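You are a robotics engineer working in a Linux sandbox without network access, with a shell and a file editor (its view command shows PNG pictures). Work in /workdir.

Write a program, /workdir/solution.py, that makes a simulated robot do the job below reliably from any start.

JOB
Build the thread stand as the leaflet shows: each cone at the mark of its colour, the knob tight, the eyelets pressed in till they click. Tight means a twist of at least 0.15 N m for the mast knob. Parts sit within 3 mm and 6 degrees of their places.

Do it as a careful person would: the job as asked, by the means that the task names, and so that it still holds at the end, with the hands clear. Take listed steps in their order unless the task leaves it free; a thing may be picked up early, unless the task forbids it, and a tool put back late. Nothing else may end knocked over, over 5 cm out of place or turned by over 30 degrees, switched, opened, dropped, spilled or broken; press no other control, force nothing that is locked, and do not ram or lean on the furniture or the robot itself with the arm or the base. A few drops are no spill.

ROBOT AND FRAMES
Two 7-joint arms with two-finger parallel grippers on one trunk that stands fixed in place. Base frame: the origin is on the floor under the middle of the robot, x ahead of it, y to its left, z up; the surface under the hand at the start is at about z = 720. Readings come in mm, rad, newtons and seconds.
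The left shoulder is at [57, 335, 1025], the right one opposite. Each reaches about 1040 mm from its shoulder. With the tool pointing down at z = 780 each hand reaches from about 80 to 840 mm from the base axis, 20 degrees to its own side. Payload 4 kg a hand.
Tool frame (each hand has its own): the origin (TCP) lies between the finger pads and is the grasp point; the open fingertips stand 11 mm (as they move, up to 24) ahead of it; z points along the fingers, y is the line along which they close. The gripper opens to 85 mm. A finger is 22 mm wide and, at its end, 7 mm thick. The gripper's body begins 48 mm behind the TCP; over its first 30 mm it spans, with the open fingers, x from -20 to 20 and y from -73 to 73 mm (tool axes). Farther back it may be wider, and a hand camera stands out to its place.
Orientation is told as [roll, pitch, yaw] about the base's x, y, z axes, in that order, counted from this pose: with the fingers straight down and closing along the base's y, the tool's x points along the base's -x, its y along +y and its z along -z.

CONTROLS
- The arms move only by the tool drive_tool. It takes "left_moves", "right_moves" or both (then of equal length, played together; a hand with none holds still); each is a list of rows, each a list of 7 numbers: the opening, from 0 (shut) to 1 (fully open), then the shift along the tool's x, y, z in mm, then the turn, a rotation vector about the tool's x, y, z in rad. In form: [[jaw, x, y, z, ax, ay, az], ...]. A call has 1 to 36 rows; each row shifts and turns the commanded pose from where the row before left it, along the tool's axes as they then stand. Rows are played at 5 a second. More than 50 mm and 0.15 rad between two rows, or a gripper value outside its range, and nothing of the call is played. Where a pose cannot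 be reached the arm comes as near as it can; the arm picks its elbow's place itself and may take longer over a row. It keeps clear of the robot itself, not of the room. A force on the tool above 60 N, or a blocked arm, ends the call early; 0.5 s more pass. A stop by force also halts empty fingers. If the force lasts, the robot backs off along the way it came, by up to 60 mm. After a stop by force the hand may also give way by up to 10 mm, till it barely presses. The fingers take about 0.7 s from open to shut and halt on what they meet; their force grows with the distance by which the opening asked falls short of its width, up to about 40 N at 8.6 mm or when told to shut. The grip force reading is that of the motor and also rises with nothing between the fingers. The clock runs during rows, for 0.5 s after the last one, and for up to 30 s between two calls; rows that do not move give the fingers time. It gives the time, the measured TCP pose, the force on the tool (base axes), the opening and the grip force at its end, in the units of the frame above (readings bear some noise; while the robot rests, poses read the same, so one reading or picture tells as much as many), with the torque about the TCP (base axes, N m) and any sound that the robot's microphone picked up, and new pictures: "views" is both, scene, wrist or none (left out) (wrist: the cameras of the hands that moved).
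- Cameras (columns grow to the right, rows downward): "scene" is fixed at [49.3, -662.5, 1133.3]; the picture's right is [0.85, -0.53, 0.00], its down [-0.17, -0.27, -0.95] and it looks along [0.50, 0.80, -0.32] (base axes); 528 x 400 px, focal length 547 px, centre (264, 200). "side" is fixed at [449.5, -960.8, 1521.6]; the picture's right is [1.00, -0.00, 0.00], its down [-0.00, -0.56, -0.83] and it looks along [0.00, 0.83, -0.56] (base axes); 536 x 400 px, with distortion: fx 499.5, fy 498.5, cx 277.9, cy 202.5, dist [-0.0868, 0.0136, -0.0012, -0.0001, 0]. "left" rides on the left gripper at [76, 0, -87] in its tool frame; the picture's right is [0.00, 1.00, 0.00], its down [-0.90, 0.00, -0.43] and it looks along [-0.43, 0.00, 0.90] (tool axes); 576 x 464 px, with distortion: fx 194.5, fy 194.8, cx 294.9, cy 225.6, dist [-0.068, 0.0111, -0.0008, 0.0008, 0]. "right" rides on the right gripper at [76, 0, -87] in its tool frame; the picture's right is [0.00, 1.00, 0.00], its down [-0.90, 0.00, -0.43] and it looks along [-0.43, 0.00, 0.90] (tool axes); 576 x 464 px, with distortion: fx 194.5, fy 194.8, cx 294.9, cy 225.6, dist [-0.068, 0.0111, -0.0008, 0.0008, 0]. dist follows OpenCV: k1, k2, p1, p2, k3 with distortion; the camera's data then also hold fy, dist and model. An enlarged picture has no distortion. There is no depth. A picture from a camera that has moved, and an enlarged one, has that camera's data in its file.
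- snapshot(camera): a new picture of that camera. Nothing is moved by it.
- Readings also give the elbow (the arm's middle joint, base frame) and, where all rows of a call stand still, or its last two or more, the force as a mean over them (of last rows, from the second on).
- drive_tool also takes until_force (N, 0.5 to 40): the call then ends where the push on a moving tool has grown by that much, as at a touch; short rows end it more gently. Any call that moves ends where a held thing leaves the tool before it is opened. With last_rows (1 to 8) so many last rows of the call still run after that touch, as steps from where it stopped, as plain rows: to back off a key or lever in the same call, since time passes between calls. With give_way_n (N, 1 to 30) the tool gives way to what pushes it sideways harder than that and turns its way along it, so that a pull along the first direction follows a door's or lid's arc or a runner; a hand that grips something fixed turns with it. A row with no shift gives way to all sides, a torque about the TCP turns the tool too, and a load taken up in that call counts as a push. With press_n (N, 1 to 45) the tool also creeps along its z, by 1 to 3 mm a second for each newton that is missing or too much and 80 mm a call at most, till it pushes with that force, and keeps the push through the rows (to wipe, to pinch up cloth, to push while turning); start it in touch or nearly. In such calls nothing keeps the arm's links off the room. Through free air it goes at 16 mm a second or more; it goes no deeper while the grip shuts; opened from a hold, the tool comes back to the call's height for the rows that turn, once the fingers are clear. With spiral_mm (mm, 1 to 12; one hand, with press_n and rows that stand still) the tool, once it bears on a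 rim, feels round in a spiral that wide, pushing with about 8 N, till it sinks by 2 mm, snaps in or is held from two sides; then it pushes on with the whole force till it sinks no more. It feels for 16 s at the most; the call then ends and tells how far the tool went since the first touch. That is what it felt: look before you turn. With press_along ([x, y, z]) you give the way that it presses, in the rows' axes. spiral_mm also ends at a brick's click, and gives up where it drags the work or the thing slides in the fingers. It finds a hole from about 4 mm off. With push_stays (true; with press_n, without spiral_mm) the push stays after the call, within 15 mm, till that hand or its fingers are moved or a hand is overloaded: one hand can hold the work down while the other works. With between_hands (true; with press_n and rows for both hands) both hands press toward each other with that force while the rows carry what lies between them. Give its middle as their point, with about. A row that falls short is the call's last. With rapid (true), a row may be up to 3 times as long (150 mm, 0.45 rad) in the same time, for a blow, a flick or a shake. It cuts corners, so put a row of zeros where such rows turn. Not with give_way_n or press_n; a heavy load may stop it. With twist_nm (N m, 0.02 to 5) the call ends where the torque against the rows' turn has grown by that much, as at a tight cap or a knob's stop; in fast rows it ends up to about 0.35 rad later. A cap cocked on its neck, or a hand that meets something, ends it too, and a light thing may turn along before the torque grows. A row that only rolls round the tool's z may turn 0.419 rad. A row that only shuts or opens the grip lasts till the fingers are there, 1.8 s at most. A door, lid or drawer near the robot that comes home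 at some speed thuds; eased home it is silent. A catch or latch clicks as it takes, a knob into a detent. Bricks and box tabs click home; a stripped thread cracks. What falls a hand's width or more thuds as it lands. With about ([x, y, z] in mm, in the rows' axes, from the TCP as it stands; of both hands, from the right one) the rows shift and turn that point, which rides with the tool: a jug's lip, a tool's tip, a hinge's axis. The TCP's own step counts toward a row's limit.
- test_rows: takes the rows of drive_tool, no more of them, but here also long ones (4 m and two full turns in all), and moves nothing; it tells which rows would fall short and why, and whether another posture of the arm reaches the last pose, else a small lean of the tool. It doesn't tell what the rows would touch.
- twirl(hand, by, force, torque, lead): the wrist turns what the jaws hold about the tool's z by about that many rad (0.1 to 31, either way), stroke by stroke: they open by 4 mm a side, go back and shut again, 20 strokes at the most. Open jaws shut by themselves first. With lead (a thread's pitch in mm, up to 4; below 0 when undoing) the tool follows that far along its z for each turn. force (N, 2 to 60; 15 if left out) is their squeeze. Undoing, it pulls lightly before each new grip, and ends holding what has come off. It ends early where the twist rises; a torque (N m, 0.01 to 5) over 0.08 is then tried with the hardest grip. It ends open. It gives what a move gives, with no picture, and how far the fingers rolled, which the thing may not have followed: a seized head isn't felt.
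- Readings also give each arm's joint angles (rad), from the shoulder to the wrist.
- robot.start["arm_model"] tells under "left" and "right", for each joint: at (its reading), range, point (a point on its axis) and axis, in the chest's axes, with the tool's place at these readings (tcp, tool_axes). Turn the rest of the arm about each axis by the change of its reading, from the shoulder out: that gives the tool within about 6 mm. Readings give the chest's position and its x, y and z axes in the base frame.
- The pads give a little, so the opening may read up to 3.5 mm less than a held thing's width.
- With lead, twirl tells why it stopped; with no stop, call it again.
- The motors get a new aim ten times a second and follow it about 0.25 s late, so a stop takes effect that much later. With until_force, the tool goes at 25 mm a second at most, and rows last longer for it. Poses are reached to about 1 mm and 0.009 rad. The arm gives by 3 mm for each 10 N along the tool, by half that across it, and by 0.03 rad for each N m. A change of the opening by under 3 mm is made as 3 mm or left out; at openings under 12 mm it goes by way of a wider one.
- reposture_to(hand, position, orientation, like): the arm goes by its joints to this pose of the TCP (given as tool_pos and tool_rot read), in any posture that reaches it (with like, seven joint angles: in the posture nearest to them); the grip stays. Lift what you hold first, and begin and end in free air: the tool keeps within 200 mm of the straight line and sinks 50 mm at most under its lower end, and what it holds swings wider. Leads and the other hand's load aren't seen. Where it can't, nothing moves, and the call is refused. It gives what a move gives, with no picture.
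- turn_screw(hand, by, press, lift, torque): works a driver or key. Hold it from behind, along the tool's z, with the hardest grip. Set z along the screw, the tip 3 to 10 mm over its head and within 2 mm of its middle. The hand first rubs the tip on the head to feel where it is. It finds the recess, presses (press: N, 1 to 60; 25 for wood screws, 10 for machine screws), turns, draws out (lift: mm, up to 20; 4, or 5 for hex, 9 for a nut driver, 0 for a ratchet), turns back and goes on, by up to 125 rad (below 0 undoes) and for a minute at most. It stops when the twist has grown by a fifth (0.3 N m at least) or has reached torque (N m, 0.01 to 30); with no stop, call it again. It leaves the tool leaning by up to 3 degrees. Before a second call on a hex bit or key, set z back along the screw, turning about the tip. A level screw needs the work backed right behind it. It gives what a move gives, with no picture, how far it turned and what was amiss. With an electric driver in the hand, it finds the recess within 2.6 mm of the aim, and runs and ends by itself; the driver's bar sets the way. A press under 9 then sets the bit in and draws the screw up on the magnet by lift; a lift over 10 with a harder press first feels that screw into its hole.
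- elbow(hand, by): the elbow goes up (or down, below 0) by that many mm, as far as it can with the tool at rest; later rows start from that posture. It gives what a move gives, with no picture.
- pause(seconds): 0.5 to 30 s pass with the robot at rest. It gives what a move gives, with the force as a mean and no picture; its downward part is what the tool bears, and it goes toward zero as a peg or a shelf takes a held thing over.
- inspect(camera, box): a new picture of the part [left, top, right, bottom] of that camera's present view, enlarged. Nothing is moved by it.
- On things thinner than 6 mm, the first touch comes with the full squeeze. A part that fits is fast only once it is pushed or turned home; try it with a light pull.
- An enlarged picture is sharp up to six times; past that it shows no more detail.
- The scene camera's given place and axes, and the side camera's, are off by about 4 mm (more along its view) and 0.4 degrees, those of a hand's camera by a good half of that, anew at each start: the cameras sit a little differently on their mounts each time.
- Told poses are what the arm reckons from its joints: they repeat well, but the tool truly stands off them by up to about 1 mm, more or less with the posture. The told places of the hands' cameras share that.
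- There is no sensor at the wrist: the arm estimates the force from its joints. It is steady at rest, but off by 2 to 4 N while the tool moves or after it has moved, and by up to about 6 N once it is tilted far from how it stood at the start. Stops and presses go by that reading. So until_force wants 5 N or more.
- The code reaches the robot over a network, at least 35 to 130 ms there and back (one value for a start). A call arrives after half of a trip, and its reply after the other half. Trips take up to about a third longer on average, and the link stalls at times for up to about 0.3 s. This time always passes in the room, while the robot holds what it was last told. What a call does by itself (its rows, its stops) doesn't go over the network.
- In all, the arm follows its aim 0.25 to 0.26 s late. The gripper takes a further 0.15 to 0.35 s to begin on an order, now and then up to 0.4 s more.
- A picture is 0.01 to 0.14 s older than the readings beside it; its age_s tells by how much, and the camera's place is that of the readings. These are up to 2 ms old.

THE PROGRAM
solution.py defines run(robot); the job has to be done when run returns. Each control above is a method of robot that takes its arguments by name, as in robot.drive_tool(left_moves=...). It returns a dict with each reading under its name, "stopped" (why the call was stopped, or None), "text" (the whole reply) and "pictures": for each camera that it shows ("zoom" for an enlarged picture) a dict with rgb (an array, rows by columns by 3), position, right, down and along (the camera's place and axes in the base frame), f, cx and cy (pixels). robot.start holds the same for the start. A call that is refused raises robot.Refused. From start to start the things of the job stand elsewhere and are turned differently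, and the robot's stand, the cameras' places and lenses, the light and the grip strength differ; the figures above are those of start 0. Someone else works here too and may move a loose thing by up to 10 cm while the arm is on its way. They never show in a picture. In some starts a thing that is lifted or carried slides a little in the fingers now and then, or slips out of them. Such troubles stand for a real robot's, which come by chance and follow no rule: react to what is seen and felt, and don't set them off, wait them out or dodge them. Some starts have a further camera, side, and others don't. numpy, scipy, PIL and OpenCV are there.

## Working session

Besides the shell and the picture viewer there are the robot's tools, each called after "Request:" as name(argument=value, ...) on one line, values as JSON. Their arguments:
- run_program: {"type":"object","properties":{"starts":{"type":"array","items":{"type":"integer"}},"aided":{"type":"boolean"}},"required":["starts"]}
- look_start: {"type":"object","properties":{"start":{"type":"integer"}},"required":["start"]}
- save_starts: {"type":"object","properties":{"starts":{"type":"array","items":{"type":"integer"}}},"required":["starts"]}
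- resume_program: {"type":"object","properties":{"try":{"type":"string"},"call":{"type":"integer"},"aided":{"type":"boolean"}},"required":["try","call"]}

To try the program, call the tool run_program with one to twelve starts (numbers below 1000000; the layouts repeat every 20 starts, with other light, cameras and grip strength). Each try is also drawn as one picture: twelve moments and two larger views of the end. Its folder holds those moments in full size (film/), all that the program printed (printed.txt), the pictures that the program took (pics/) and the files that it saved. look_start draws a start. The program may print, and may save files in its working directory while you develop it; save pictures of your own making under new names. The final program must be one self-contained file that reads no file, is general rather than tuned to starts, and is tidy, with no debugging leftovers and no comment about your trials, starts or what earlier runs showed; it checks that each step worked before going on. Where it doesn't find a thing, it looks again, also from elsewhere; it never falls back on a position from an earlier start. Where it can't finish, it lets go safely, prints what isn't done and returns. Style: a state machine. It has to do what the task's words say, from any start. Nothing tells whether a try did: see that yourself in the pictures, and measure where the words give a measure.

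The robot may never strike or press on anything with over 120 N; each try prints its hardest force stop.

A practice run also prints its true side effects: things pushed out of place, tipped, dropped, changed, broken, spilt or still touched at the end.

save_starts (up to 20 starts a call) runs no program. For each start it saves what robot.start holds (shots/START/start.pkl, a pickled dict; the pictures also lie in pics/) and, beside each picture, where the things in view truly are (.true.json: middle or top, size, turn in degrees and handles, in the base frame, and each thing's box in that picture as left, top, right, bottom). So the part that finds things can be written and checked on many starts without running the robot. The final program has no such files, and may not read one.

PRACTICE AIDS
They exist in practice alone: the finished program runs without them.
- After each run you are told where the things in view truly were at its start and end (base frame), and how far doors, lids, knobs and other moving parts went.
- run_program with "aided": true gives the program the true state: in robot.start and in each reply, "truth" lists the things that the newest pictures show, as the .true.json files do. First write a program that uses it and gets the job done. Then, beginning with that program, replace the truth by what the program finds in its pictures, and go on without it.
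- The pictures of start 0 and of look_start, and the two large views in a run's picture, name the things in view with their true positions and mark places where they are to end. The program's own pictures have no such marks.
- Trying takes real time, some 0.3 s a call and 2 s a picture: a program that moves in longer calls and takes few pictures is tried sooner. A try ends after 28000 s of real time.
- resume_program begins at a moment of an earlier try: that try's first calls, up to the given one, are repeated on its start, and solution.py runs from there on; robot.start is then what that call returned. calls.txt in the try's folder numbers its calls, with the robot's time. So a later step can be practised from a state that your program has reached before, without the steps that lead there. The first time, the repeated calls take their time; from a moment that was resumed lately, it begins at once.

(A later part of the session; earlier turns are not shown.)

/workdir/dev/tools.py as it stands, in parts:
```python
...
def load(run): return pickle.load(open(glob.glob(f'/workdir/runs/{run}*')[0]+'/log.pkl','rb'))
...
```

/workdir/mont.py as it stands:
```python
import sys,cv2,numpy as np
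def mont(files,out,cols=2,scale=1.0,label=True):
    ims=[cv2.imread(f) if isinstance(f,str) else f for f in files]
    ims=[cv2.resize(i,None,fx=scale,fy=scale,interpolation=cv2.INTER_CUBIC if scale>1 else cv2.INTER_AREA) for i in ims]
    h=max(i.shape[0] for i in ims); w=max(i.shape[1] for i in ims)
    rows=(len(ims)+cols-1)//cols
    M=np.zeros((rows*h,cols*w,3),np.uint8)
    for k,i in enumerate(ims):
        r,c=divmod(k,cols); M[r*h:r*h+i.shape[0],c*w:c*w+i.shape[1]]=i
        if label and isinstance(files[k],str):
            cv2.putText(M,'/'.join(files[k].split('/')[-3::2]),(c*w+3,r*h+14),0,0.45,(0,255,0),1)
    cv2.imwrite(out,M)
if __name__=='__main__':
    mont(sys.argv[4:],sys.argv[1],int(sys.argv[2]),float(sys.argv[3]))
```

```bash
cd /workdir/dev; sed -n 331,640p p8_job.py; cat t2.py; cat sv.py
```

```text
        def tool(yaw):
            return seat @ Pose.upright(UP * max(height, 0), yaw) @ grasp @ hand.bias.inverse()

        def limit(way):
            yaw = angle
            while hand.arm.slack(tool(yaw + way)) > -2 and abs(hand.arm.winding(tool(yaw + way)) - np.pi) < deg(160):
                yaw += way
            return yaw

        first, last = limit(0.05), limit(-0.05)
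        if first - last < 0.6:
            raise Trouble("there is no room to turn the knob")
        height, twists = min(height, THREAD_START), None
        while height > -2.5 * THREAD_PITCH:
            if angle - last < 0.07:
                hand.open_to(KNOB.width + 15)
                grasp = move.grasp
                hand.go([tool(yaw) for yaw in np.linspace(angle, first, int((first - angle) / 0.4) + 2)])
                hand.open_to(KNOB.width - 12)
                angle, twists = first, twists and []
            if twists is None:
                count = int((angle - last) / (0.4 if height > 1.6 * THREAD_PITCH else 0.11)) + 1
                turns, poses = np.linspace(angle, last, count + 1)[1:], []
                for yaw in turns:
                    height -= (angle - last) / count * THREAD_PITCH / (2 * np.pi)
                    poses.append(tool(yaw))
                if hand.follow(poses, twist_nm=0.25):
                    twists = []
                    reached = last + (((seat.inverse() @ hand.seen @ grasp.inverse()).yaw - last + 0.2) % (2 * np.pi)) - 0.2
                    height += (reached - last) * THREAD_PITCH / (2 * np.pi)
                    angle = reached
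                else:
                    angle = last
                continue
            angle -= 0.06
            height -= 0.06 * THREAD_PITCH / (2 * np.pi)
            hand.follow([tool(angle)])
            hand.pause()
            twists.append(hand.torque @ seat.R[:, 2])
            if len(twists) >= 3 and np.mean(twists[-3:]) >= KNOB_TWIST:
                move.thing.put(seat, move.host)
                return self.let_go
            if len(twists) > 14 and np.mean(twists[-6:]) < 0.12:
                twists = None
        raise Trouble("the knob does not get tight")

    def press(self):
        """Presses the eyelet home, and tries it with a light pull."""
        move, hand = self.move, self.move.hand
        rest, axis = hand.aim.moved(-move.axis * move.height), move.axis
        for force in EYELET_PUSHES:
            depth = 0.0
            for _ in range(8):
                short = force - hand.force @ axis
                if short < 1.5:
                    break
                depth += np.clip(0.55 * short, 2, 12)
                if hand.follow([rest.moved(-axis * depth)], 3.0):
                    break
                hand.pause()
            hand.follow([rest], 5.0)
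            hand.follow([rest.moved(axis * 5)], 1.5, until_force=8)
            fast = self.sight(move.host) and move.height < 2.2
            hand.follow([rest.moved(-axis * 2)], 2.5)
            if fast:
                hand.follow([rest], 2.5)
                move.thing.put(move.target, move.host)
                return self.let_go
        raise Trouble("the eyelet does not go home")

    def let_go(self):
        move, hand = self.move, self.move.hand
        thing, kind = move.thing, move.thing.kind
        if not move.host:
            thing.put(move.target.moved((hand.held.p - move.target.p) * (1, 1, 0)))
        hand.open_to(kind.width + FINGER_ROOM)
        hand.rise(max(clear_rise(kind, thing.pose, hand.aim), move.entry if kind.period > np.pi else 0) + 17)
        return self.finish if self.verdict else self.check if move.host else self.choose

    def check(self):
        """Looks whether the part stays at its place with the hand off it."""
        step, move = self.step, self.move
        thing, kind = move.thing, move.thing.kind
        thing.pose = move.target
        if kind in (KNOB, EYELET):
            self.sight(move.host)
        sway = 0.5 if move.host is self.scene.base else 3.0
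        ways = leeway((sway, sway, 2), (0.01 * sway, 0.01 * sway, 0.02))
        pose, support = refit([move.hand.look(thing.points, 14)], kind, thing.pose, ways, 4 * sway, self.scene.solids(thing))
        if support < SEEN or abs((pose.p - move.target.p) @ move.axis) > PLACE_TOLERANCE:
            step.thing = None
            raise Trouble(f"the {kind.name} is not at its place")
        thing.pose, step.done = pose, True
        self.mistaken.clear()
        return self.choose

    # -- when something is amiss

    def recover(self):
        """Gets the hands empty and clear."""
        for hand in self.hands:
            hand.aim = hand.pose
            thing = hand.load
            if thing and not any(thing is step.thing for step in self.steps):
                hand.rise(30.0)
                self.move = self.plan_set_down(hand)
                return self.carry
            if hand.pose.distance(hand.rest) > 15:
                hand.open_to(max(hand.opening, self.move.thing.kind.width if self.move else 0) + FINGER_ROOM)
                hand.rise(50.0)
                hand.go(route(hand, hand.rest, self.scene.obstacles(*[self.move.thing] if self.move else [])))
                hand.unwind(hand.rest)
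        if self.verdict:
            return self.report
        if not self.steps:
            return self.find_base
        self.missing = self.missing or (self.move and self.move.thing)
        return self.search if self.missing else self.choose

    def plan_set_down(self, hand):
        thing, grasp = hand.load, hand.hold.inverse()
        kind, solids = thing.kind, self.scene.obstacles(thing)
        rest = min(kind.rests, key=lambda pose: np.linalg.norm(pose.R[2] - hand.held.R[2]))
        ends = [Pose.upright(place, yaw) @ rest for place in self.scene.free_places(thing) for yaw in np.arange(0, 6.2, deg(30))]
        costs = [strain(hand, end @ grasp, 40.0, kind.width + FINGER_ROOM, solids) for end in ends]
        if min(costs, default=np.inf) == np.inf:
            raise GiveUp(f"there is no room to put the {kind.name} down")
        move = Move(hand, thing, grasp, ends[int(np.argmin(costs))], gap=25.0)
        move.gripped, move.seeming = self.move.gripped, self.move.seeming
        return move

    def search(self):
        """Looks for a part round the place where it was last known, and then all over the table."""
        scene, thing, self.missing = self.scene, self.missing, None
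        place = vec(*thing.points.mean(0)[:2], TABLE)
        for step in self.steps:
            if step.thing is thing:
                step.thing, step.done = None, False
        scene.things.remove(thing)
        try:
            views = self.look_near(place)
            found = self.find(thing.kind, Chart(views, place - 200, place + 200))
            if not found:
                views += [view for hand in self.hands for view in self.look_round(hand, 25.0 * len(self.mistaken))]
                found = self.find(thing.kind, self.table_chart(views))
        finally:
            scene.things.append(thing)
        if not found:
            self.missing = thing
            raise Trouble(f"the {thing.kind.name} was not found")
        pose, host, step = found
        thing.put(pose, host)
        if step:
            step.thing, step.done = thing, thing.kind not in (KNOB, EYELET)
        return self.choose

    def find(self, kind, chart):
        """The pose of a part that a chart shows, what it sits in, and the step whose seat that is."""
        scene, found = self.scene, []
        for anchor in (scene.base, scene.rack):
            scene.follow_up(chart, anchor)
        solids = scene.solids()
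        seats = [(step.target, step.host.thing, step) for step in self.steps
                 if step.kind is kind and step.host.thing and not step.thing]
        seats += [(scene.rack.pose @ Pose(place), scene.rack, None) for other, place in RACK_PLACES if other is kind
                  and not any(t.host is scene.rack and np.linalg.norm(t.seat.p - place) < 15 for t in scene.things)]
        for seat, host, step in seats:
            guess = seat.raised(THREAD_START / 2 if kind is KNOB else 0)
            pose, support = refit(chart.views, kind, guess, leeway((2, 2, 2), (0.02, 0.02, 0.05)), 8, solids)
            if abs(pose.p[2] - guess.p[2]) < PLACE_TOLERANCE + 1:
                found.append((support, pose, host, step))
        for level in (0, PLATE, RACK_TOP):
            poses = [pose.raised(level) for pose in lies_of(kind)]
            found += [(merit, pose, None, None) for merit, pose in scene.spot(chart, kind, poses, tries=4)]
        found = [entry for entry in found if sum(entry[1].distance(pose) < 8 for pose in self.mistaken) < 2]
        merit, *best = max(found, key=lambda entry: entry[0], default=(0,))
        return best if merit > FOUND else None

    # -- the end

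    def review(self):
        """Looks over the finished stand."""
        hand, scene = self.move.hand, self.scene
        self.reviews += 1
        views = self.look_near(scene.base.pose((-40, 0, 0)), np.vstack([step.thing.points for step in self.steps]))
        for step in self.steps if self.reviews < 3 else []:
            thing, solids = step.thing, scene.solids(step.thing)
            if max(shown(view, thing.kind, thing.pose, solids) for view in views) > 0.5:
                pose, support = refit(views, thing.kind, thing.pose, leeway((3, 3, 1), (0.03, 0.03, 0.03)), 12, solids)
                if support < 0.3:
                    self.step, self.missing = step, thing
                    return self.search
                thing.pose = pose
        return self.finish

    def finish(self):
        for hand in self.hands:
            self.travel(hand, hand.rest)
        return self.report

    def report(self):
        undone = [step.kind.name for step in self.steps if not step.done] if self.steps else ["all parts"]
        if undone:
            print(f"Not finished, because {self.verdict}. Not in place: {', '.join(undone)}.")
        else:
            print("The thread stand is built.")

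    # -- looking

    def look_from(self, hand, place, height, points=None):
        """A view from over a place, or from as near to that as is clear; None if there is none."""
        solids, body = self.scene.obstacles(), hand_shape(round(hand.opening))[1]
        for rise, yaw in itertools.product((0, 40, 80), (90, 40, 140)):
            tool = hand.camera_over(place, height + rise, hand.side * deg(yaw))
            if strain(hand, tool, 0, hand.opening, []) < np.inf and gap(solids, tool(body), CLEARANCE) >= CLEARANCE:
                self.travel(hand, tool)
                return hand.look(points)
        return None

    def look_round(self, hand, aside=0.0):
        """Whole views of one hand's side of the table."""
        middle = self.scene.base.pose.p
        views = [self.look_from(hand, middle + vec(x + aside, hand.side * (y + aside)), 960)
                 for x, y in ((-170, 40), (-170, 260), (60, 260))]
        return [view for view in views if view]

    def look_near(self, place, points=None):
        """Enlarged views of the table round a place."""
        hand = min(self.hands, key=lambda h: np.linalg.norm(h.arm.shoulder - place))
        points = circle(160, 0, count=8) + place if points is None else points
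        views = [self.look_from(hand, place + vec(x, hand.side * y), 960, points) for x, y in ((10, 60), (-90, 10), (-10, -70))]
        return [view for view in views if view]

    def table_chart(self, views):
        middle = self.scene.base.pose.p
        return Chart(views, middle - (380, 480, 0), middle + (380, 480, 0))

    def sight(self, host):
        """Looks where the base, or a part of the swaying mast, is now; False if it is not there."""
        hand, kind = self.move.hand, host.kind
        if hand.load:
            hand.load.pose = hand.held
        if host is self.scene.base:
            points, ways = block(118, 200, PLATE, SPINDLE_TOP, 10), on_table(kind, host.pose, 2.0)
        else:
            points = np.maximum(kind.corners, (-np.inf, -np.inf, kind.height - 60))
            lever = host.pose.p - self.scene.base.pose((SOCKET_X, 0, 80))
            ways = np.vstack([leeway((0, 0, 0), (0.02, 0.02, 0), lever=lever),
                              leeway((1, 1, 1.5 if kind.period > np.pi else 0.4), (0.015, 0.015, 0.03))])
        view, solids = hand.look(host.pose(points), 12), self.scene.solids(host)
        if shown(view, kind, host.pose, solids) < 0.12:
            return True
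        pose, support = refit([view], kind, host.pose, ways, 12, solids)
        if support >= SEEN:
            host.pose = pose
        return support >= SEEN

    def held_model(self, hold):
        return self.move.thing.kind.held_model(hold.R[1] * (1, 1, 0), self.move.hand.opening)

    def fit_in_hand(self, view, hold, solids=(), slack=1.0):
        """The hold as a view shows it, and the support for that. Parts slide down and swing in the fingers."""
        tool = view.tool
        part, closing = tool @ hold, tool.R[:, 1]
        axes = np.column_stack([np.cross(closing, UP), closing, UP])
        ways = leeway((0.4 * slack, 0.3, 3.0), (0.008, 0.04 * slack, 0.008), axes, part.p - tool((0, 0, 15)))
        part, support = fit([view], self.held_model(hold), part, ways, 4.0, solids)
        return tool.inverse() @ part, support

    def check_hold(self):
        """Looks how the part has shifted in the fingers since it was gripped."""
        move, hand = self.move, self.move.hand
        view = hand.look(hand.held(move.thing.kind.corners), 10)
        seeming, first_support = move.seeming
        hold, support = self.fit_in_hand(view, move.gripped)
        if support < 0.8 * first_support:
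            down, pivot = -UP @ view.tool.R, Pose((0, 0, 15))
            guesses = [(pivot @ Pose(R=turn((0, deg(swing), 0))) @ pivot.inverse() @ move.gripped).moved(down * slide)
                       for slide in range(0, 21, 4) for swing in range(-20, 21, 5)]
            scores = [slide_to_match([view], self.held_model(g), view.tool @ g, 1.5)[0] for g in guesses]
            hold, support = max((hold, support), self.fit_in_hand(view, guesses[int(np.argmax(scores))], slack=3.0),
                                key=lambda entry: entry[1])
        if support >= 0.55 * first_support:
            hand.hold = hold @ seeming.inverse() @ move.gripped
        elif move.host:
            raise Trouble(f"the {move.thing.kind.name} is askew in the fingers")

    # -- moving

    def travel(self, hand, goal):
        for other in self.hands:
            if other is not hand and other.aim.distance(other.rest) > 15:
                other.go(route(other, other.rest, self.scene.obstacles()))
        hand.go(route(hand, goal, self.scene.obstacles(hand.load)))


def likeliest(found, kind):
    if not found:
        raise Trouble(f"the {kind.name} was not found")
    return found[0][1]


def run(robot):
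    Job(robot).run()
from tools import *
exec(open('p5_chart.py').read()); exec(open('p6_scene.py').read())
import time
GA=GUIDE_ARM; BASE=base_kind(THREADS); out=[]
for s in map(int,sys.argv[1:]):
    t0=time.time(); lens={}; A=views(f'00[678]_start{s}',lens); b=basepose(s)
    line=f'{s} '
    for h in SIDE:
        C=[v for v in A if v.tag=='calib' and v.hand==h]
        p,sup=fit(C,BASE.model,b,on_table(BASE),8,lens=lens[h]); line+=f'cal {sup:.2f} '
    V=[v for v in A if v.tag=='survey']
    ch=Chart(V,b.p-(330,480,0),b.p+(330,480,0))
    sc=Scene(); sc.base=sc.add(BASE,p)
    g=ch.guesses(LEAFLET,turns_of(LEAFLET,0,deg(9),deg(1.5)),2); sc.leaflet=sc.add(LEAFLET,g[0][1]); line+=f'leaf {g[0][0]:.2f}/{g[1][0]:.2f} {(g[0][1].p-b.p)[:2].round()} {np.degrees(g[0][1].yaw):.0f} '
    for n,k in [('thread eyelet',FULL_RACK)]+[(n,KINDS[n]) for n in('guide arm','blue thread cone','red thread cone','yellow thread cone','rubber pad','cone holder','mast knob','mast coupler')]:
        T=[truepose(t) for t in truths(s) if t['name']==n]
        F=sc.spot(ch,k,turns_of(k),tries=len(T)+3)
        F+=[(0,Pose())]*3
        ok=all(min(np.linalg.norm((p.p-t.p)[:2])+(20*abs(wrap(p.yaw-t.yaw,k.period)) if k.period else 0) for t in T)<4 for m,p in F[:len(T)])
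        line+=f"{k.name[:6]}{'' if ok else '!!!'}:{F[len(T)-1][0]:.2f}/{F[len(T)][0] if len(F)>len(T) else 0:.2f} ".replace('0.','.')
        for m,p in F[:len(T)]: sc.add(k,p)
    print(line,round(time.time()-t0))
    im=ortho(V,Pose(b.p),ext=(-100,350,-400,400),step=2)
    for q in sc.leaflet.pose([(0,-210,0),(0,210,0)])-b.p: cv2.circle(im,(int((400-q[1])/2),int((350-q[0])/2)),4,(255,0,255),1)
    cv2.imwrite(f'/tmp/l{s}.png',im)
# usage: sv.py run cols scale idx...
import sys,pickle,glob,cv2,numpy as np
sys.path.insert(0,'/workdir'); from mont import mont
L=pickle.load(open(glob.glob(f'/workdir/runs/{sys.argv[1]}')[0]+'/log.pkl','rb')); out=[]
for a in sys.argv[4:]:
    e=L[int(a.rstrip('r'))]; im=np.ascontiguousarray(cv2.imdecode(np.frombuffer(e['pic']['rgb'],np.uint8),1)[:,:,::-1])
    if not a.endswith('r'):
      for f,c in zip(e['fits'][::-1],[(255,0,255),(0,255,0),(255,255,0)]):
        for u in f['px']: cv2.circle(im,tuple(np.round(u*16).astype(int)),12,c,-1,cv2.LINE_AA,4)
    cv2.putText(im,f"{a} {e['tag']} "+' '.join(f"{f['support']:.2f}" for f in e['fits'][-3:]),(3,16),0,.55,(0,255,0),1); out.append(im)
mont(out,'/tmp/m.png',int(sys.argv[2]),float(sys.argv[3]))
```

```bash
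cd /workdir; ls; ls runs; ls runs/011_start2; cat dev/tools.py | head -120; nproc; free -g; tail -60 runs/014_start2/log.txt | cut -c1-200
```

```text
dev
mont.py
pics
runs
shots
solution.py
start0
002_start0
003_start2
004_start2
005_start2
006_start0
006_start1
006_start3
006_start4
007_start10
007_start11
007_start12
007_start13
007_start15
007_start16
007_start2
007_start5
007_start6
007_start7
007_start8
007_start9
008_start14
008_start17
008_start18
008_start19
009_start0
010_start0
011_start0
011_start2
012_start2
013_start2
014_start2
calls.txt
film
film.png
log.pkl
log.txt
pics
printed.txt
saved.pkl
solution.py
import sys,pickle,glob,json
sys.path.insert(0,'/workdir')
from mont import mont
for _f in ['p1_geom','p2_pieces','p2_models','p3_vision']:
    try: exec(open(f'/workdir/dev/{_f}.py').read())
    except FileNotFoundError: pass
np.set_printoptions(suppress=True,linewidth=200,precision=3)
def load(run): return pickle.load(open(glob.glob(f'/workdir/runs/{run}*')[0]+'/log.pkl','rb'))
MOUNT=Pose([75.6,0,-86.4],np.array([[0,1,0],[-.9028,0,-.43],[-.43,0,.9028]]).T)
def draw(view,items,solids=(),zoom=1):
    im=np.ascontiguousarray(view.rgb[:,:,::-1]).astype(np.uint8)
    if zoom!=1: im=cv2.resize(im,None,fx=zoom,fy=zoom,interpolation=cv2.INTER_CUBIC)
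    for model,pose in items:
        e=Edges(view,model,pose,solids)
        for u in (view.project(pose(e.points))+.5)*zoom-.5:
            cv2.circle(im,tuple(np.round(u*16).astype(int)),9,(255,0,255),-1,cv2.LINE_AA,4)
    return im
def bundle(views,build,dims,free,pose,lenses,spans=(3,2,1.2,.8,.8),pose_ways=(0,1,2,5),per_view=0.,verbose=True):
    """joint fit of pose, lens errors, dims (offline)"""
    from scipy.optimize import least_squares
    dims=dict(dims); told0=[v.told for v in views]; off=np.zeros((len(views),6))
    for span in spans:
        model=build(dims); sets=[]
        for v in views:
            e=Edges(v,model,pose); 
            if len(e.points)<8: e.points=e.points[:0]; e.normals=e.normals[:0]; e.weights=e.weights[:0]; e.dP=np.zeros((0,3,len(free))); e.found=np.zeros((0,2)); e.trust=np.zeros(0); e.lim=1; sets.append(e); continue
            e.lim=max(span*v.scale(pose(e.points.mean(0))),2.5); e.seek(pose,e.lim)
            allc=np.vstack([p.corners for p in model]); e.dP=np.zeros((len(e.points),3,len(free)))
            # derivative of sample points wrt dims: by the two nearest-collinear corners
            idx=[]
            for P in e.points:
                best=None; o=0
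                for pc in model:
                    C=pc.corners; n=len(C)
                    if pc.weight and np.all(P>=C.min(0)-1e-6) and np.all(P<=C.max(0)+1e-6):
                        d=np.linalg.norm(C-P,axis=1); U=(C-P)/(d[:,None]+1e-12); G=U@U.T+1e-9*(d[:,None]+d[None]); i,j=np.unravel_index(G.argmin(),G.shape)
                        if best is None or G[i,j]<best[0]: best=(G[i,j],o+i,o+j,d[i]/(d[i]+d[j]))
                    o+=n
                idx.append(best[1:])
            idx=np.array(idx); I,J,S=idx[:,0].astype(int),idx[:,1].astype(int),idx[:,2:]
            for k,name in enumerate(free):
                d2=dict(dims); d2[name]+=.01; D=(np.vstack([p.corners for p in build(d2)])-allc)/.01
                e.dP[:,:,k]=D[I]*(1-S)+D[J]*S
            sets.append(e)
        npw=len(pose_ways); err0=[l.error for l in lenses]; sc=np.array([1,1,1,.002,.002,.002])
        def unpack(x):
            ch=np.zeros(6); ch[list(pose_ways)]=x[:npw]*sc[list(pose_ways)]; k=npw
            errs=[e0.nudged(x[k+6*i:k+6*i+6]*sc) for i,e0 in enumerate(err0)]; k+=6*len(lenses)
            dd=x[k:k+len(free)]; k+=len(free)
            o=off+(x[k:].reshape(-1,6)*sc if per_view else 0)
            return pose.nudged(ch),errs,dd,o
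        def f(x,raw=False):
            P,errs,dd,o=unpack(x); out=[]
            for e,t0,oo in zip(sets,told0,o):
                er=errs[lenses.index(e.view.lens)] if e.view.lens in lenses else e.view.lens.error
                m=((e.view.project(P(e.points+e.dP@dd),t0.nudged(oo)@er)-e.found)*e.normals).sum(1)
                out.append(m[e.trust>.5] if raw else m*np.sqrt(e.trust*e.weights)/(e.lim*.25))
            if raw: return out
            if per_view: out.append((o/sc/[per_view,per_view,per_view,.15,.15,.15]).ravel()*1.)
            for er in errs: out.append(np.r_[er.p/2,turn_vector(er.R)/.004]*.5)
            out.append(dd*.05)
            return np.concatenate(out)
        n=npw+6*len(lenses)+len(free)+(6*len(views) if per_view else 0)
        r=least_squares(f,np.zeros(n),loss='cauchy',max_nfev=8)
        raw=f(r.x,True)
        pose,errs,dd,off=unpack(r.x)
        for l,e in zip(lenses,errs): l.error=e
        for k,name in enumerate(free): dims[name]+=dd[k]
        for v,t0,oo in zip(views,told0,off): v.told=t0.nudged(oo)
    if verbose:
        print('pose',pose.p,np.degrees(pose.yaw),'med px',np.array([np.median(np.abs(m)) if len(m) else 0 for m in raw]).round(2))
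        for l in lenses: print(' lens',l.error.p,np.degrees(turn_vector(l.error.R)))
        print({k:round(float(dims[k]),2) for k in free})
        if per_view: print(off[:,:3].round(2).T)
    return pose,dims
exec(open('/workdir/dev/p4_hand.py').read())
def views(run,lens=None):
    """views of a logged run, e.g. '007_start2'"""
    L=pickle.load(open(glob.glob(f'/workdir/runs/{run}')[0]+'/log.pkl','rb')); out=[]
    for e in L:
        p=dict(e['pic']); p['rgb']=cv2.imdecode(np.frombuffer(p['rgb'],np.uint8),1)
        if lens is None: l=Lens(Pose(*e['mount'])); l.error=Pose(*e['err'])
        else:
            l=lens.setdefault(e['hand'],Lens(Pose(*e['mount'])))
        v=View(p,l); v.tag=e['tag']; v.hand=e['hand']; v.width=e['width']; v.t=e.get('t'); v.fits=e.get('fits',[]); v.hand_solids=solids_of(hand_shape(round(e['width']))[0],v.tool); out.append(v)
    return out
def truths(s):
    T={}
    for f in glob.glob(f'/workdir/shots/{s%20}/pics/*.true.json'):
        for t in json.load(open(f))['things']: T[(t['name'],tuple(t['centre']))]=t
    return list(T.values())
def bgr(v): return np.ascontiguousarray(v.rgb[:,:,::-1]).astype(np.uint8)
def basepose(s):
    b=[t for t in truths(s) if 'base' in t['name']][0]; y=deg(b['yaw']+90)
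    return Pose.upright(vec(*b['centre'][:2],720)-10.5*heading(y),y)
def ortho(vs,pose,z=0,ext=(-350,400,-550,550),step=1.5):
    X,Y=np.meshgrid(np.arange(ext[1],ext[0],-step),np.arange(ext[3],ext[2],-step),indexing='ij')
    P=pose(np.stack([X,Y,np.full_like(X,z)],-1)); best=np.full(X.shape,1e9); im=np.zeros(X.shape+(3,),np.uint8)
    for v in vs:
        u=v.project(P); c=np.clip(u,0,v.size-1).astype(int); ok=v.shows(P.reshape(-1,3)).reshape(X.shape)
        d=np.where(ok,np.linalg.norm((P-v.camera.p)[...,:2],axis=-1),1e9); m=d<best; best[m]=d[m]; im[m]=v.read(u)[m][:,::-1]
    return im

GUIDE_ARM=guide_arm_kind(THREADS)
KINDS={'rubber pad':PAD,'cone holder':HOLDER,'blue thread cone':CONES['blue'],'red thread cone':CONES['red'],'yellow thread cone':CONES['yellow'],'lower mast':LOWER_MAST,'mast coupler':COUPLER,'threaded mast':UPPER_MAST,'guide arm':GUIDE_ARM,'mast knob':KNOB,'thread eyelet':EYELET}
def truepose(t):
    y=deg(t['yaw']+90); p=vec(*t['centre'][:2],t['foot_top_z'][0])
    if t['name']=='guide arm': p=p+27*heading(y)
    return Pose.upright(p,y)
2
               total        used        free      shared  buff/cache   available
Mem:               3           0           3           0           0           3
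Swap:              0           0           0
[402 544s]    TXT ["right joints allow a turn about the tool's z of: [6.283, -1.745]", "right joints allow a turn about the tool's z of"]
[404 549s]   fit v[5] sup 0.96 n 89 moved [ 0.22 -0.37  0.  ] [0. 0. 0.]
[404 549s] grip:eyelet 
[405 549s]    TXT ["right joints allow a turn about the tool's z of: [6.283, -1.745]", "right joints allow a turn about the tool's z of"]
[407 552s]    TXT ["right joints allow a turn about the tool's z of: [6.283, -1.745]", "right joints allow a turn about the tool's z of"]
[408 554s]   settle 1 [ 0.3 -0.   0.2]3
[409 554s]    TXT ["right joints allow a turn about the tool's z of: [6.283, -1.745]", "right joints allow a turn about the tool's z of"]
[411 556s]    TXT ["right joints allow a turn about the tool's z of: [6.283, -1.745]", "right joints allow a turn about the tool's z of"]
[411 558s] carry:eyelet w 15.5 F [1.8 1.  0.2] hold [-0.3   0.26 34.84]
[412 558s]    TXT ["right joints allow a turn about the tool's z of: [5.585, -1.571]", "right joints allow a turn about the tool's z of"]
[412 560s] line_up:eyelet 
[414 561s]   fit v[6] sup 0.97 n 75 moved [ 1.28 -0.69 -1.65] [-0.6 -1.6 -0. ]
[415 561s]   fit v[7] sup 0.84 n 342 moved [ 0.16  4.58 -0.05] [-1.7 -0.3 -0.1]
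[415 561s] host [532.87 -69.53 967.77] yaw 1.5 tilt 4.1 [-1.72 -3.77  1.52]
[416 561s]    TXT ["right joints allow a turn about the tool's z of: [5.585, -1.571]", "right joints allow a turn about the tool's z of"]
[417 563s]   settle 1 [ 0.7  0.5 -0.4]3
[418 563s]   fit v[8] sup 1.00 n 73 moved [-0.   -0.07  0.07] [-0.1 -0.1 -0. ]
[419 563s]   fit v[9] sup 0.86 n 324 moved [0.09 0.08 0.03] [ 0.  -0.1  0. ]
[419 563s] host [532.97 -69.46 967.8 ] yaw 1.5 tilt 4.2 [-1.68 -3.83  1.53]
[419 563s] insert:eyelet w 15.5 F [2.5 0.8 1. ] hold [-1.63 -0.21 36.5 ]
[420 563s]    TXT ["right joints allow a turn about the tool's z of: [5.585, -1.571]", "right joints allow a turn about the tool's z of"]
[422 566s]    TXT ["right joints allow a turn about the tool's z of: [5.585, -1.571]", "right joints allow a turn about the tool's z of"]
[423 569s] press:eyelet w 15.5 F [0.8 0.6 0.8] hold [-1.63 -0.21 36.5 ] inseat [-0.13  0.09 -1.68] yaw -0.1 tilt 0.4
[423 569s] in [-0.13  0.09 -1.68] yaw -0.1 tilt 0.4 F [0.8 0.6 0.8] T [70. 70. 30.] w 15.5 j7 1.984 
[424 569s]    TXT ["right joints allow a turn about the tool's z of: [5.585, -1.571]", "right joints allow a turn about the tool's z of"]
[425 570s]    TXT ["right joints allow a turn about the tool's z of: [5.585, -1.571]", "right joints allow a turn about the tool's z of"]
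[429 572s]    TXT ["right joints allow a turn about the tool's z of: [5.585, -1.571]", "right joints allow a turn about the tool's z of"]
[431 574s]    TXT ["right joints allow a turn about the tool's z of: [5.585, -1.571]", "right joints allow a turn about the tool's z of"]
[432 576s] over [ 0.95 -0.9   3.72] yaw -0.1 tilt 0.1 F [1.6 0.9 1.1] T [-20. 180. -80.] w 0.0 j7 2.009 
[433 576s]    TXT ["right joints allow a turn about the tool's z of: [5.585, -1.571]", "right joints allow a turn about the tool's z of"]
[434 578s] push [ 0.87 -0.62  0.92] yaw -0.1 tilt 0.1 F [0.9 0.6 1.3] T [-30. 120. -30.] w 0.0 j7 2.005 
[436 578s]    TXT ["right joints allow a turn about the tool's z of: [5.585, -1.571]", "right joints allow a turn about the tool's z of"]
[437 581s] push [ 0.24 -0.81 -2.35] yaw -0.1 tilt 0.1 F [1.4 0.  1. ] T [ 70. 190.  30.] w 0.0 j7 2.002 
[439 581s]    TXT ["right joints allow a turn about the tool's z of: [5.585, -1.571]", "right joints allow a turn about the tool's z of"]
[440 583s] push [ 0.07 -0.93 -4.85] yaw -0.1 tilt 0.1 F [ 1.1 -1.   2.2] T [110. 170.   0.] w 0.0 j7 2.0 
[442 583s]    TXT ["right joints allow a turn about the tool's z of: [5.585, -1.571]", "right joints allow a turn about the tool's z of"]
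[443 585s] push [ 0.31 -0.97 -7.17] yaw -0.1 tilt 0.1 F [ 1.2 -1.8  3.4] T [ 80. 260.  80.] w 0.0 j7 1.998 
[445 585s]    TXT ["right joints allow a turn about the tool's z of: [5.585, -1.571]", "right joints allow a turn about the tool's z of"]
[446 588s] push [ 0.47 -1.32 -8.89] yaw -0.2 tilt 0.2 F [ 0.6 -2.3  4.8] T [-20. 260.  50.] w 0.0 j7 1.997 
[448 588s]    TXT ["right joints allow a turn about the tool's z of: [5.585, -1.571]", "right joints allow a turn about the tool's z of"]
[449 590s] push [  0.24  -1.86 -11.2 ] yaw -0.2 tilt 0.1 F [-0.3 -3.3  7.7] T [ 60. 210.  40.] w 0.0 j7 1.995 
[451 590s]    TXT ["right joints allow a turn about the tool's z of: [6.283, -1.571]", "right joints allow a turn about the tool's z of"]
[452 592s] push [ -0.41  -2.26 -13.57] yaw -0.2 tilt 0.2 F [-0.2 -4.1  8.9] T [-50. 300.  10.] w 0.0 j7 1.991 
[454 592s]    TXT ["right joints allow a turn about the tool's z of: [6.283, -1.571]", "right joints allow a turn about the tool's z of"]
[455 594s] push [  0.04  -3.11 -15.23] yaw -0.1 tilt 0.3 F [-1.8 -4.7 11.4] T [ -90.  190. -100.] w 0.0 j7 1.991 
[457 594s]    TXT ["right joints allow a turn about the tool's z of: [6.283, -1.571]", "right joints allow a turn about the tool's z of"]
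[458 597s] push [  0.03  -3.92 -16.95] yaw -0.2 tilt 0.4 F [-3.  -6.5 13.8] T [ 10. 150. -30.] w 0.0 j7 1.99 
[460 597s]    TXT ["right joints allow a turn about the tool's z of: [6.283, -1.571]", "right joints allow a turn about the tool's z of"]
[461 599s] push [ -0.61  -4.54 -18.53] yaw -0.2 tilt 0.5 F [-4.2 -8.1 16.5] T [-80. 130.   0.] w 0.0 j7 1.988 
[463 599s]    TXT ["right joints allow a turn about the tool's z of: [6.283, -1.571]", "right joints allow a turn about the tool's z of"]
[464 601s] push [ -0.57  -4.9  -20.24] yaw -0.2 tilt 0.6 F [-5.7 -9.8 19.9] T [-70. 120. -40.] w 0.0 j7 1.984 
[466 601s]    TXT ["right joints allow a turn about the tool's z of: [6.283, -1.571]", "right joints allow a turn about the tool's z of"]
[467 604s] push [ -0.9   -5.85 -21.65] yaw -0.3 tilt 0.6 F [ -7.3 -10.9  22.3] T [-80. -20. -10.] w 0.0 j7 1.984 
[469 604s]    TXT ["right joints allow a turn about the tool's z of: [6.283, -1.571]", "right joints allow a turn about the tool's z of"]
[470 606s] push [ -1.19  -6.84 -23.46] yaw -0.3 tilt 0.8 F [ -8.8 -12.5  26.7] T [-210.  -10.   50.] w 0.0 j7 1.983 
[472 606s]    TXT ["right joints allow a turn about the tool's z of: [6.283, -1.571]", "right joints allow a turn about the tool's z of"]
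[473 608s] push [ -1.41  -7.49 -24.66] yaw -0.4 tilt 1.0 F [-10.5 -14.1  29.8] T [-330.  -30.  -40.] w 0.0 j7 1.979 
[476 608s]    TXT ["right joints allow a turn about the tool's z of: [5.585, -1.571]", "right joints allow a turn about the tool's z of"]
[477 612s]    TXT ["right joints allow a turn about the tool's z of: [5.585, -1.571]", "right joints allow a turn about the tool's z of"]
[478 613s]    TXT ["right joints allow a turn about the tool's z of: [5.585, -1.571]", "right joints allow a turn about the tool's z of"]
```

View /workdir/start0/pics/000_side.png

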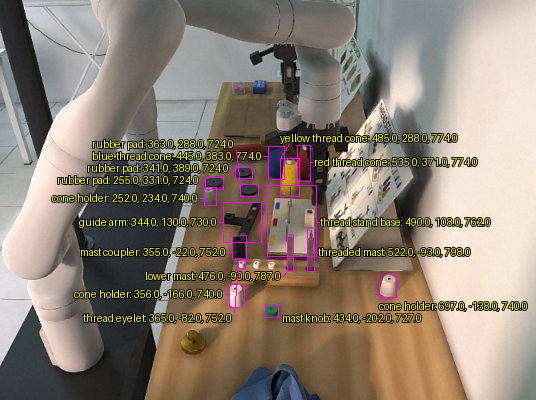

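```bash
cd /workdir; ls -l --time-style=full-iso runs/007*/log.pkl runs/006*/log.pkl runs/011*/log.pkl runs/005*/log.pkl runs/010*/log.pkl| awk '{print $7,$9}'; tail -2 runs/007_start10/calls.txt | cut -c1-200; cat dev/x2.py | head -70; python3 - <<'E'
import json,glob
f=glob.glob('/workdir/shots/0/pics/*.true.json')[0]
d=json.load(open(f)); print(d.keys()); print(d['things'][:3])
E
```

```text
09:17:12.725710684 runs/005_start2/log.pkl
09:24:33.801690876 runs/006_start0/log.pkl
09:24:45.005690373 runs/006_start1/log.pkl
09:24:34.110285465 runs/006_start3/log.pkl
09:24:44.974243487 runs/006_start4/log.pkl
09:27:58.676388077 runs/007_start10/log.pkl
09:28:47.557679480 runs/007_start11/log.pkl
09:27:57.057681748 runs/007_start12/log.pkl
09:28:10.453906799 runs/007_start13/log.pkl
09:28:03.135214304 runs/007_start15/log.pkl
09:29:16.058562624 runs/007_start16/log.pkl
09:29:25.473677777 runs/007_start2/log.pkl
09:29:17.356372097 runs/007_start5/log.pkl
09:29:17.807962068 runs/007_start6/log.pkl
09:28:44.405679621 runs/007_start7/log.pkl
09:28:39.585713624 runs/007_start8/log.pkl
09:28:37.810120898 runs/007_start9/log.pkl
10:15:12.847958035 runs/010_start0/log.pkl
10:25:14.101527394 runs/011_start0/log.pkl
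10:31:20.389510944 runs/011_start2/log.pkl
49 77.0 s inspect
50 81.2 s drive_tool

def _sight(self,host):
    hand=self.hand
    view=hand.look(host.pose(host.kind.corners),8)
    part=solids_of(self.thing.kind.model,view.tool@self.hold)
    host.pose,s=fit([view],host.kind.model,host.pose,leeway((2,2,1),(.02,.02,.02)),5.0,part)
    say('host',ps(host.pose),np.degrees(turn_vector(host.pose.R)))
Job.sight=_sight
def _seat(self):
    p=self.step.host.thing.pose@self.step.seat
    if self.step.kind is KNOB:
        y=Pose.upright(p.p,p.yaw); p=y@Pose(R=turn(.65*turn_vector(y.R.T@p.R)))
    return p
Job.seat=_seat
def tell(self,tag,r=None):
    h=self.hand; q=self.seat().inverse()@h.seen@self.hold
    say(tag,ps(q),'F',h.force,'T',np.array(h.reading('ft_torque'))*1000,'w',h.opening,'j7',h.reading('joint angles')[6], (r['text'].split('time_s')[0][:400] if r else ''))

SC=[0]
def scene_zoom(self,p,tag):
    c=self.robot.snapshot(camera='scene')['pictures']['scene'] if not SC[0] else SC[0]; SC[0]=c
    d=p-np.array(c['position']); u=c['cx']+c['f']*(d@c['right'])/(d@c['along']); v=c['cy']+c['f']*(d@c['down'])/(d@c['along'])
    z=self.robot.inspect(camera='scene',box=[int(u-44),int(v-33),int(u+44),int(v+33)])['pictures']['zoom']
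    cv2.imwrite(f'z_{CALLS[0]}_{tag}.png',z['rgb'][:,:,::-1])
def roll(h,angle,step,dz=0,**o):
    n=int(np.ceil(abs(angle)/step)); s=h.play([np.r_[0,0,dz/n,0,0,angle/n]]*n,**o)
    h.aim=h.pose if s else h.aim@Pose((0,0,dz),turn(UP*angle)); return s
def _screw(self):
    h=self.hand; axis=self.seat().R[:,2]
    h.shift(-axis*12,1.5,until_force=6); h.pause(); tell(self,'touch')
    def room(sign):
        w=h.arm.winding(h.aim); return (deg(340)-w) if sign*h.side<0 else (w-deg(20))
    for k in range(4):
        a=room(1); roll(h,a,.41,a/6.28,twist_nm=.3); tell(self,f'stroke {a:.1f}')
        h.open_to(40); roll(h,-room(-1),.41); tell(self,'back'); h.open_to(25)
    for k in range(5):
        a=room(1); s=roll(h,a,.1,a/6.28,twist_nm=.25); h.pause(); tell(self,f'slow {a:.1f}')
        if s: break
        h.open_to(40); roll(h,-room(-1),.41); h.open_to(25)
    h.open_to(40); h.pause(); tell(self,'open'); scene_zoom(self,self.seat().p,'knob')
    roll(h,-min(room(-1),2),.41); h.open_to(0); h.pause(); tell(self,'hard')
    for k in range(22):
        roll(h,.03 if k<12 else .06,.03); h.pause(); tell(self,'step')
        if 'crack' in h.heard: break
    h.open_to(40); h.pause(); tell(self,'open')
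    b=self.scene.base; v=h.look(b.pose(block(118, 200, PLATE, SPINDLE_TOP, 10)))
    fit([v],b.kind.model,b.pose,on_table(b.kind),6.,self.scene.solids(b))
    self.held_width=27
    EYELET.grip=38
    return self.let_go
Job.screw=_screw
N=[0]
def _press(self):
    h=self.hand; axis=self.seat().R[:,2]; tell(self,'in'); N[0]+=1; h.heard=''
    p=self.seat().p+UP*10
    scene_zoom(self,p,'in')
    if N[0]!=2:
        h.open_to(28); h.shift(UP*18,10); scene_zoom(self,p,'free'); h.open_to(0)
        self.hold=Pose((0,0,24+19),self.hold.R); h.pause(); tell(self,'over')
        h.follow([(self.seat()@Pose.upright((0,0,3),(self.seat().inverse()@h.seen@self.hold).yaw))@self.hold.inverse()]); h.pause(); tell(self,'over')
    for k in range(14):
        h.shift(-UP*1.5,.75); h.pause(); tell(self,'push')
        if 'click' in h.heard or h.force[2]>38: break
    scene_zoom(self,p,'pushed')
    h.shift(UP*(1.5*k-2),3); self.held_width=16
    self.let_go(); scene_zoom(self,p,'end')
    return self.choose if N[0]<2 else None
Job.press=_press
_ls2=leaflet_steps
def leaflet_steps(*a):
dict_keys(['time_s', 'things'])
[{'name': 'thread stand base', 'centre': [490.0, 108.0, 762.0], 'size': [240.0, 118.0, 84.0], 'yaw': -95.0, 'tilt': 0, 'foot_top_z': [720.0, 804.0], 'box': [267, 185, 316, 256]}, {'name': 'rubber pad', 'centre': [341.0, 389.0, 724.0], 'size': [54.0, 54.0, 9.0], 'yaw': 94.0, 'tilt': 0, 'foot_top_z': [720.0, 729.0], 'box': [235, 167, 252, 178]}, {'name': 'cone holder', 'centre': [356.0, -166.0, 740.0], 'size': [34.0, 34.0, 40.0], 'yaw': -139.0, 'tilt': 0, 'foot_top_z': [720.0, 760.0], 'box': [229, 284, 244, 307]}]
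```

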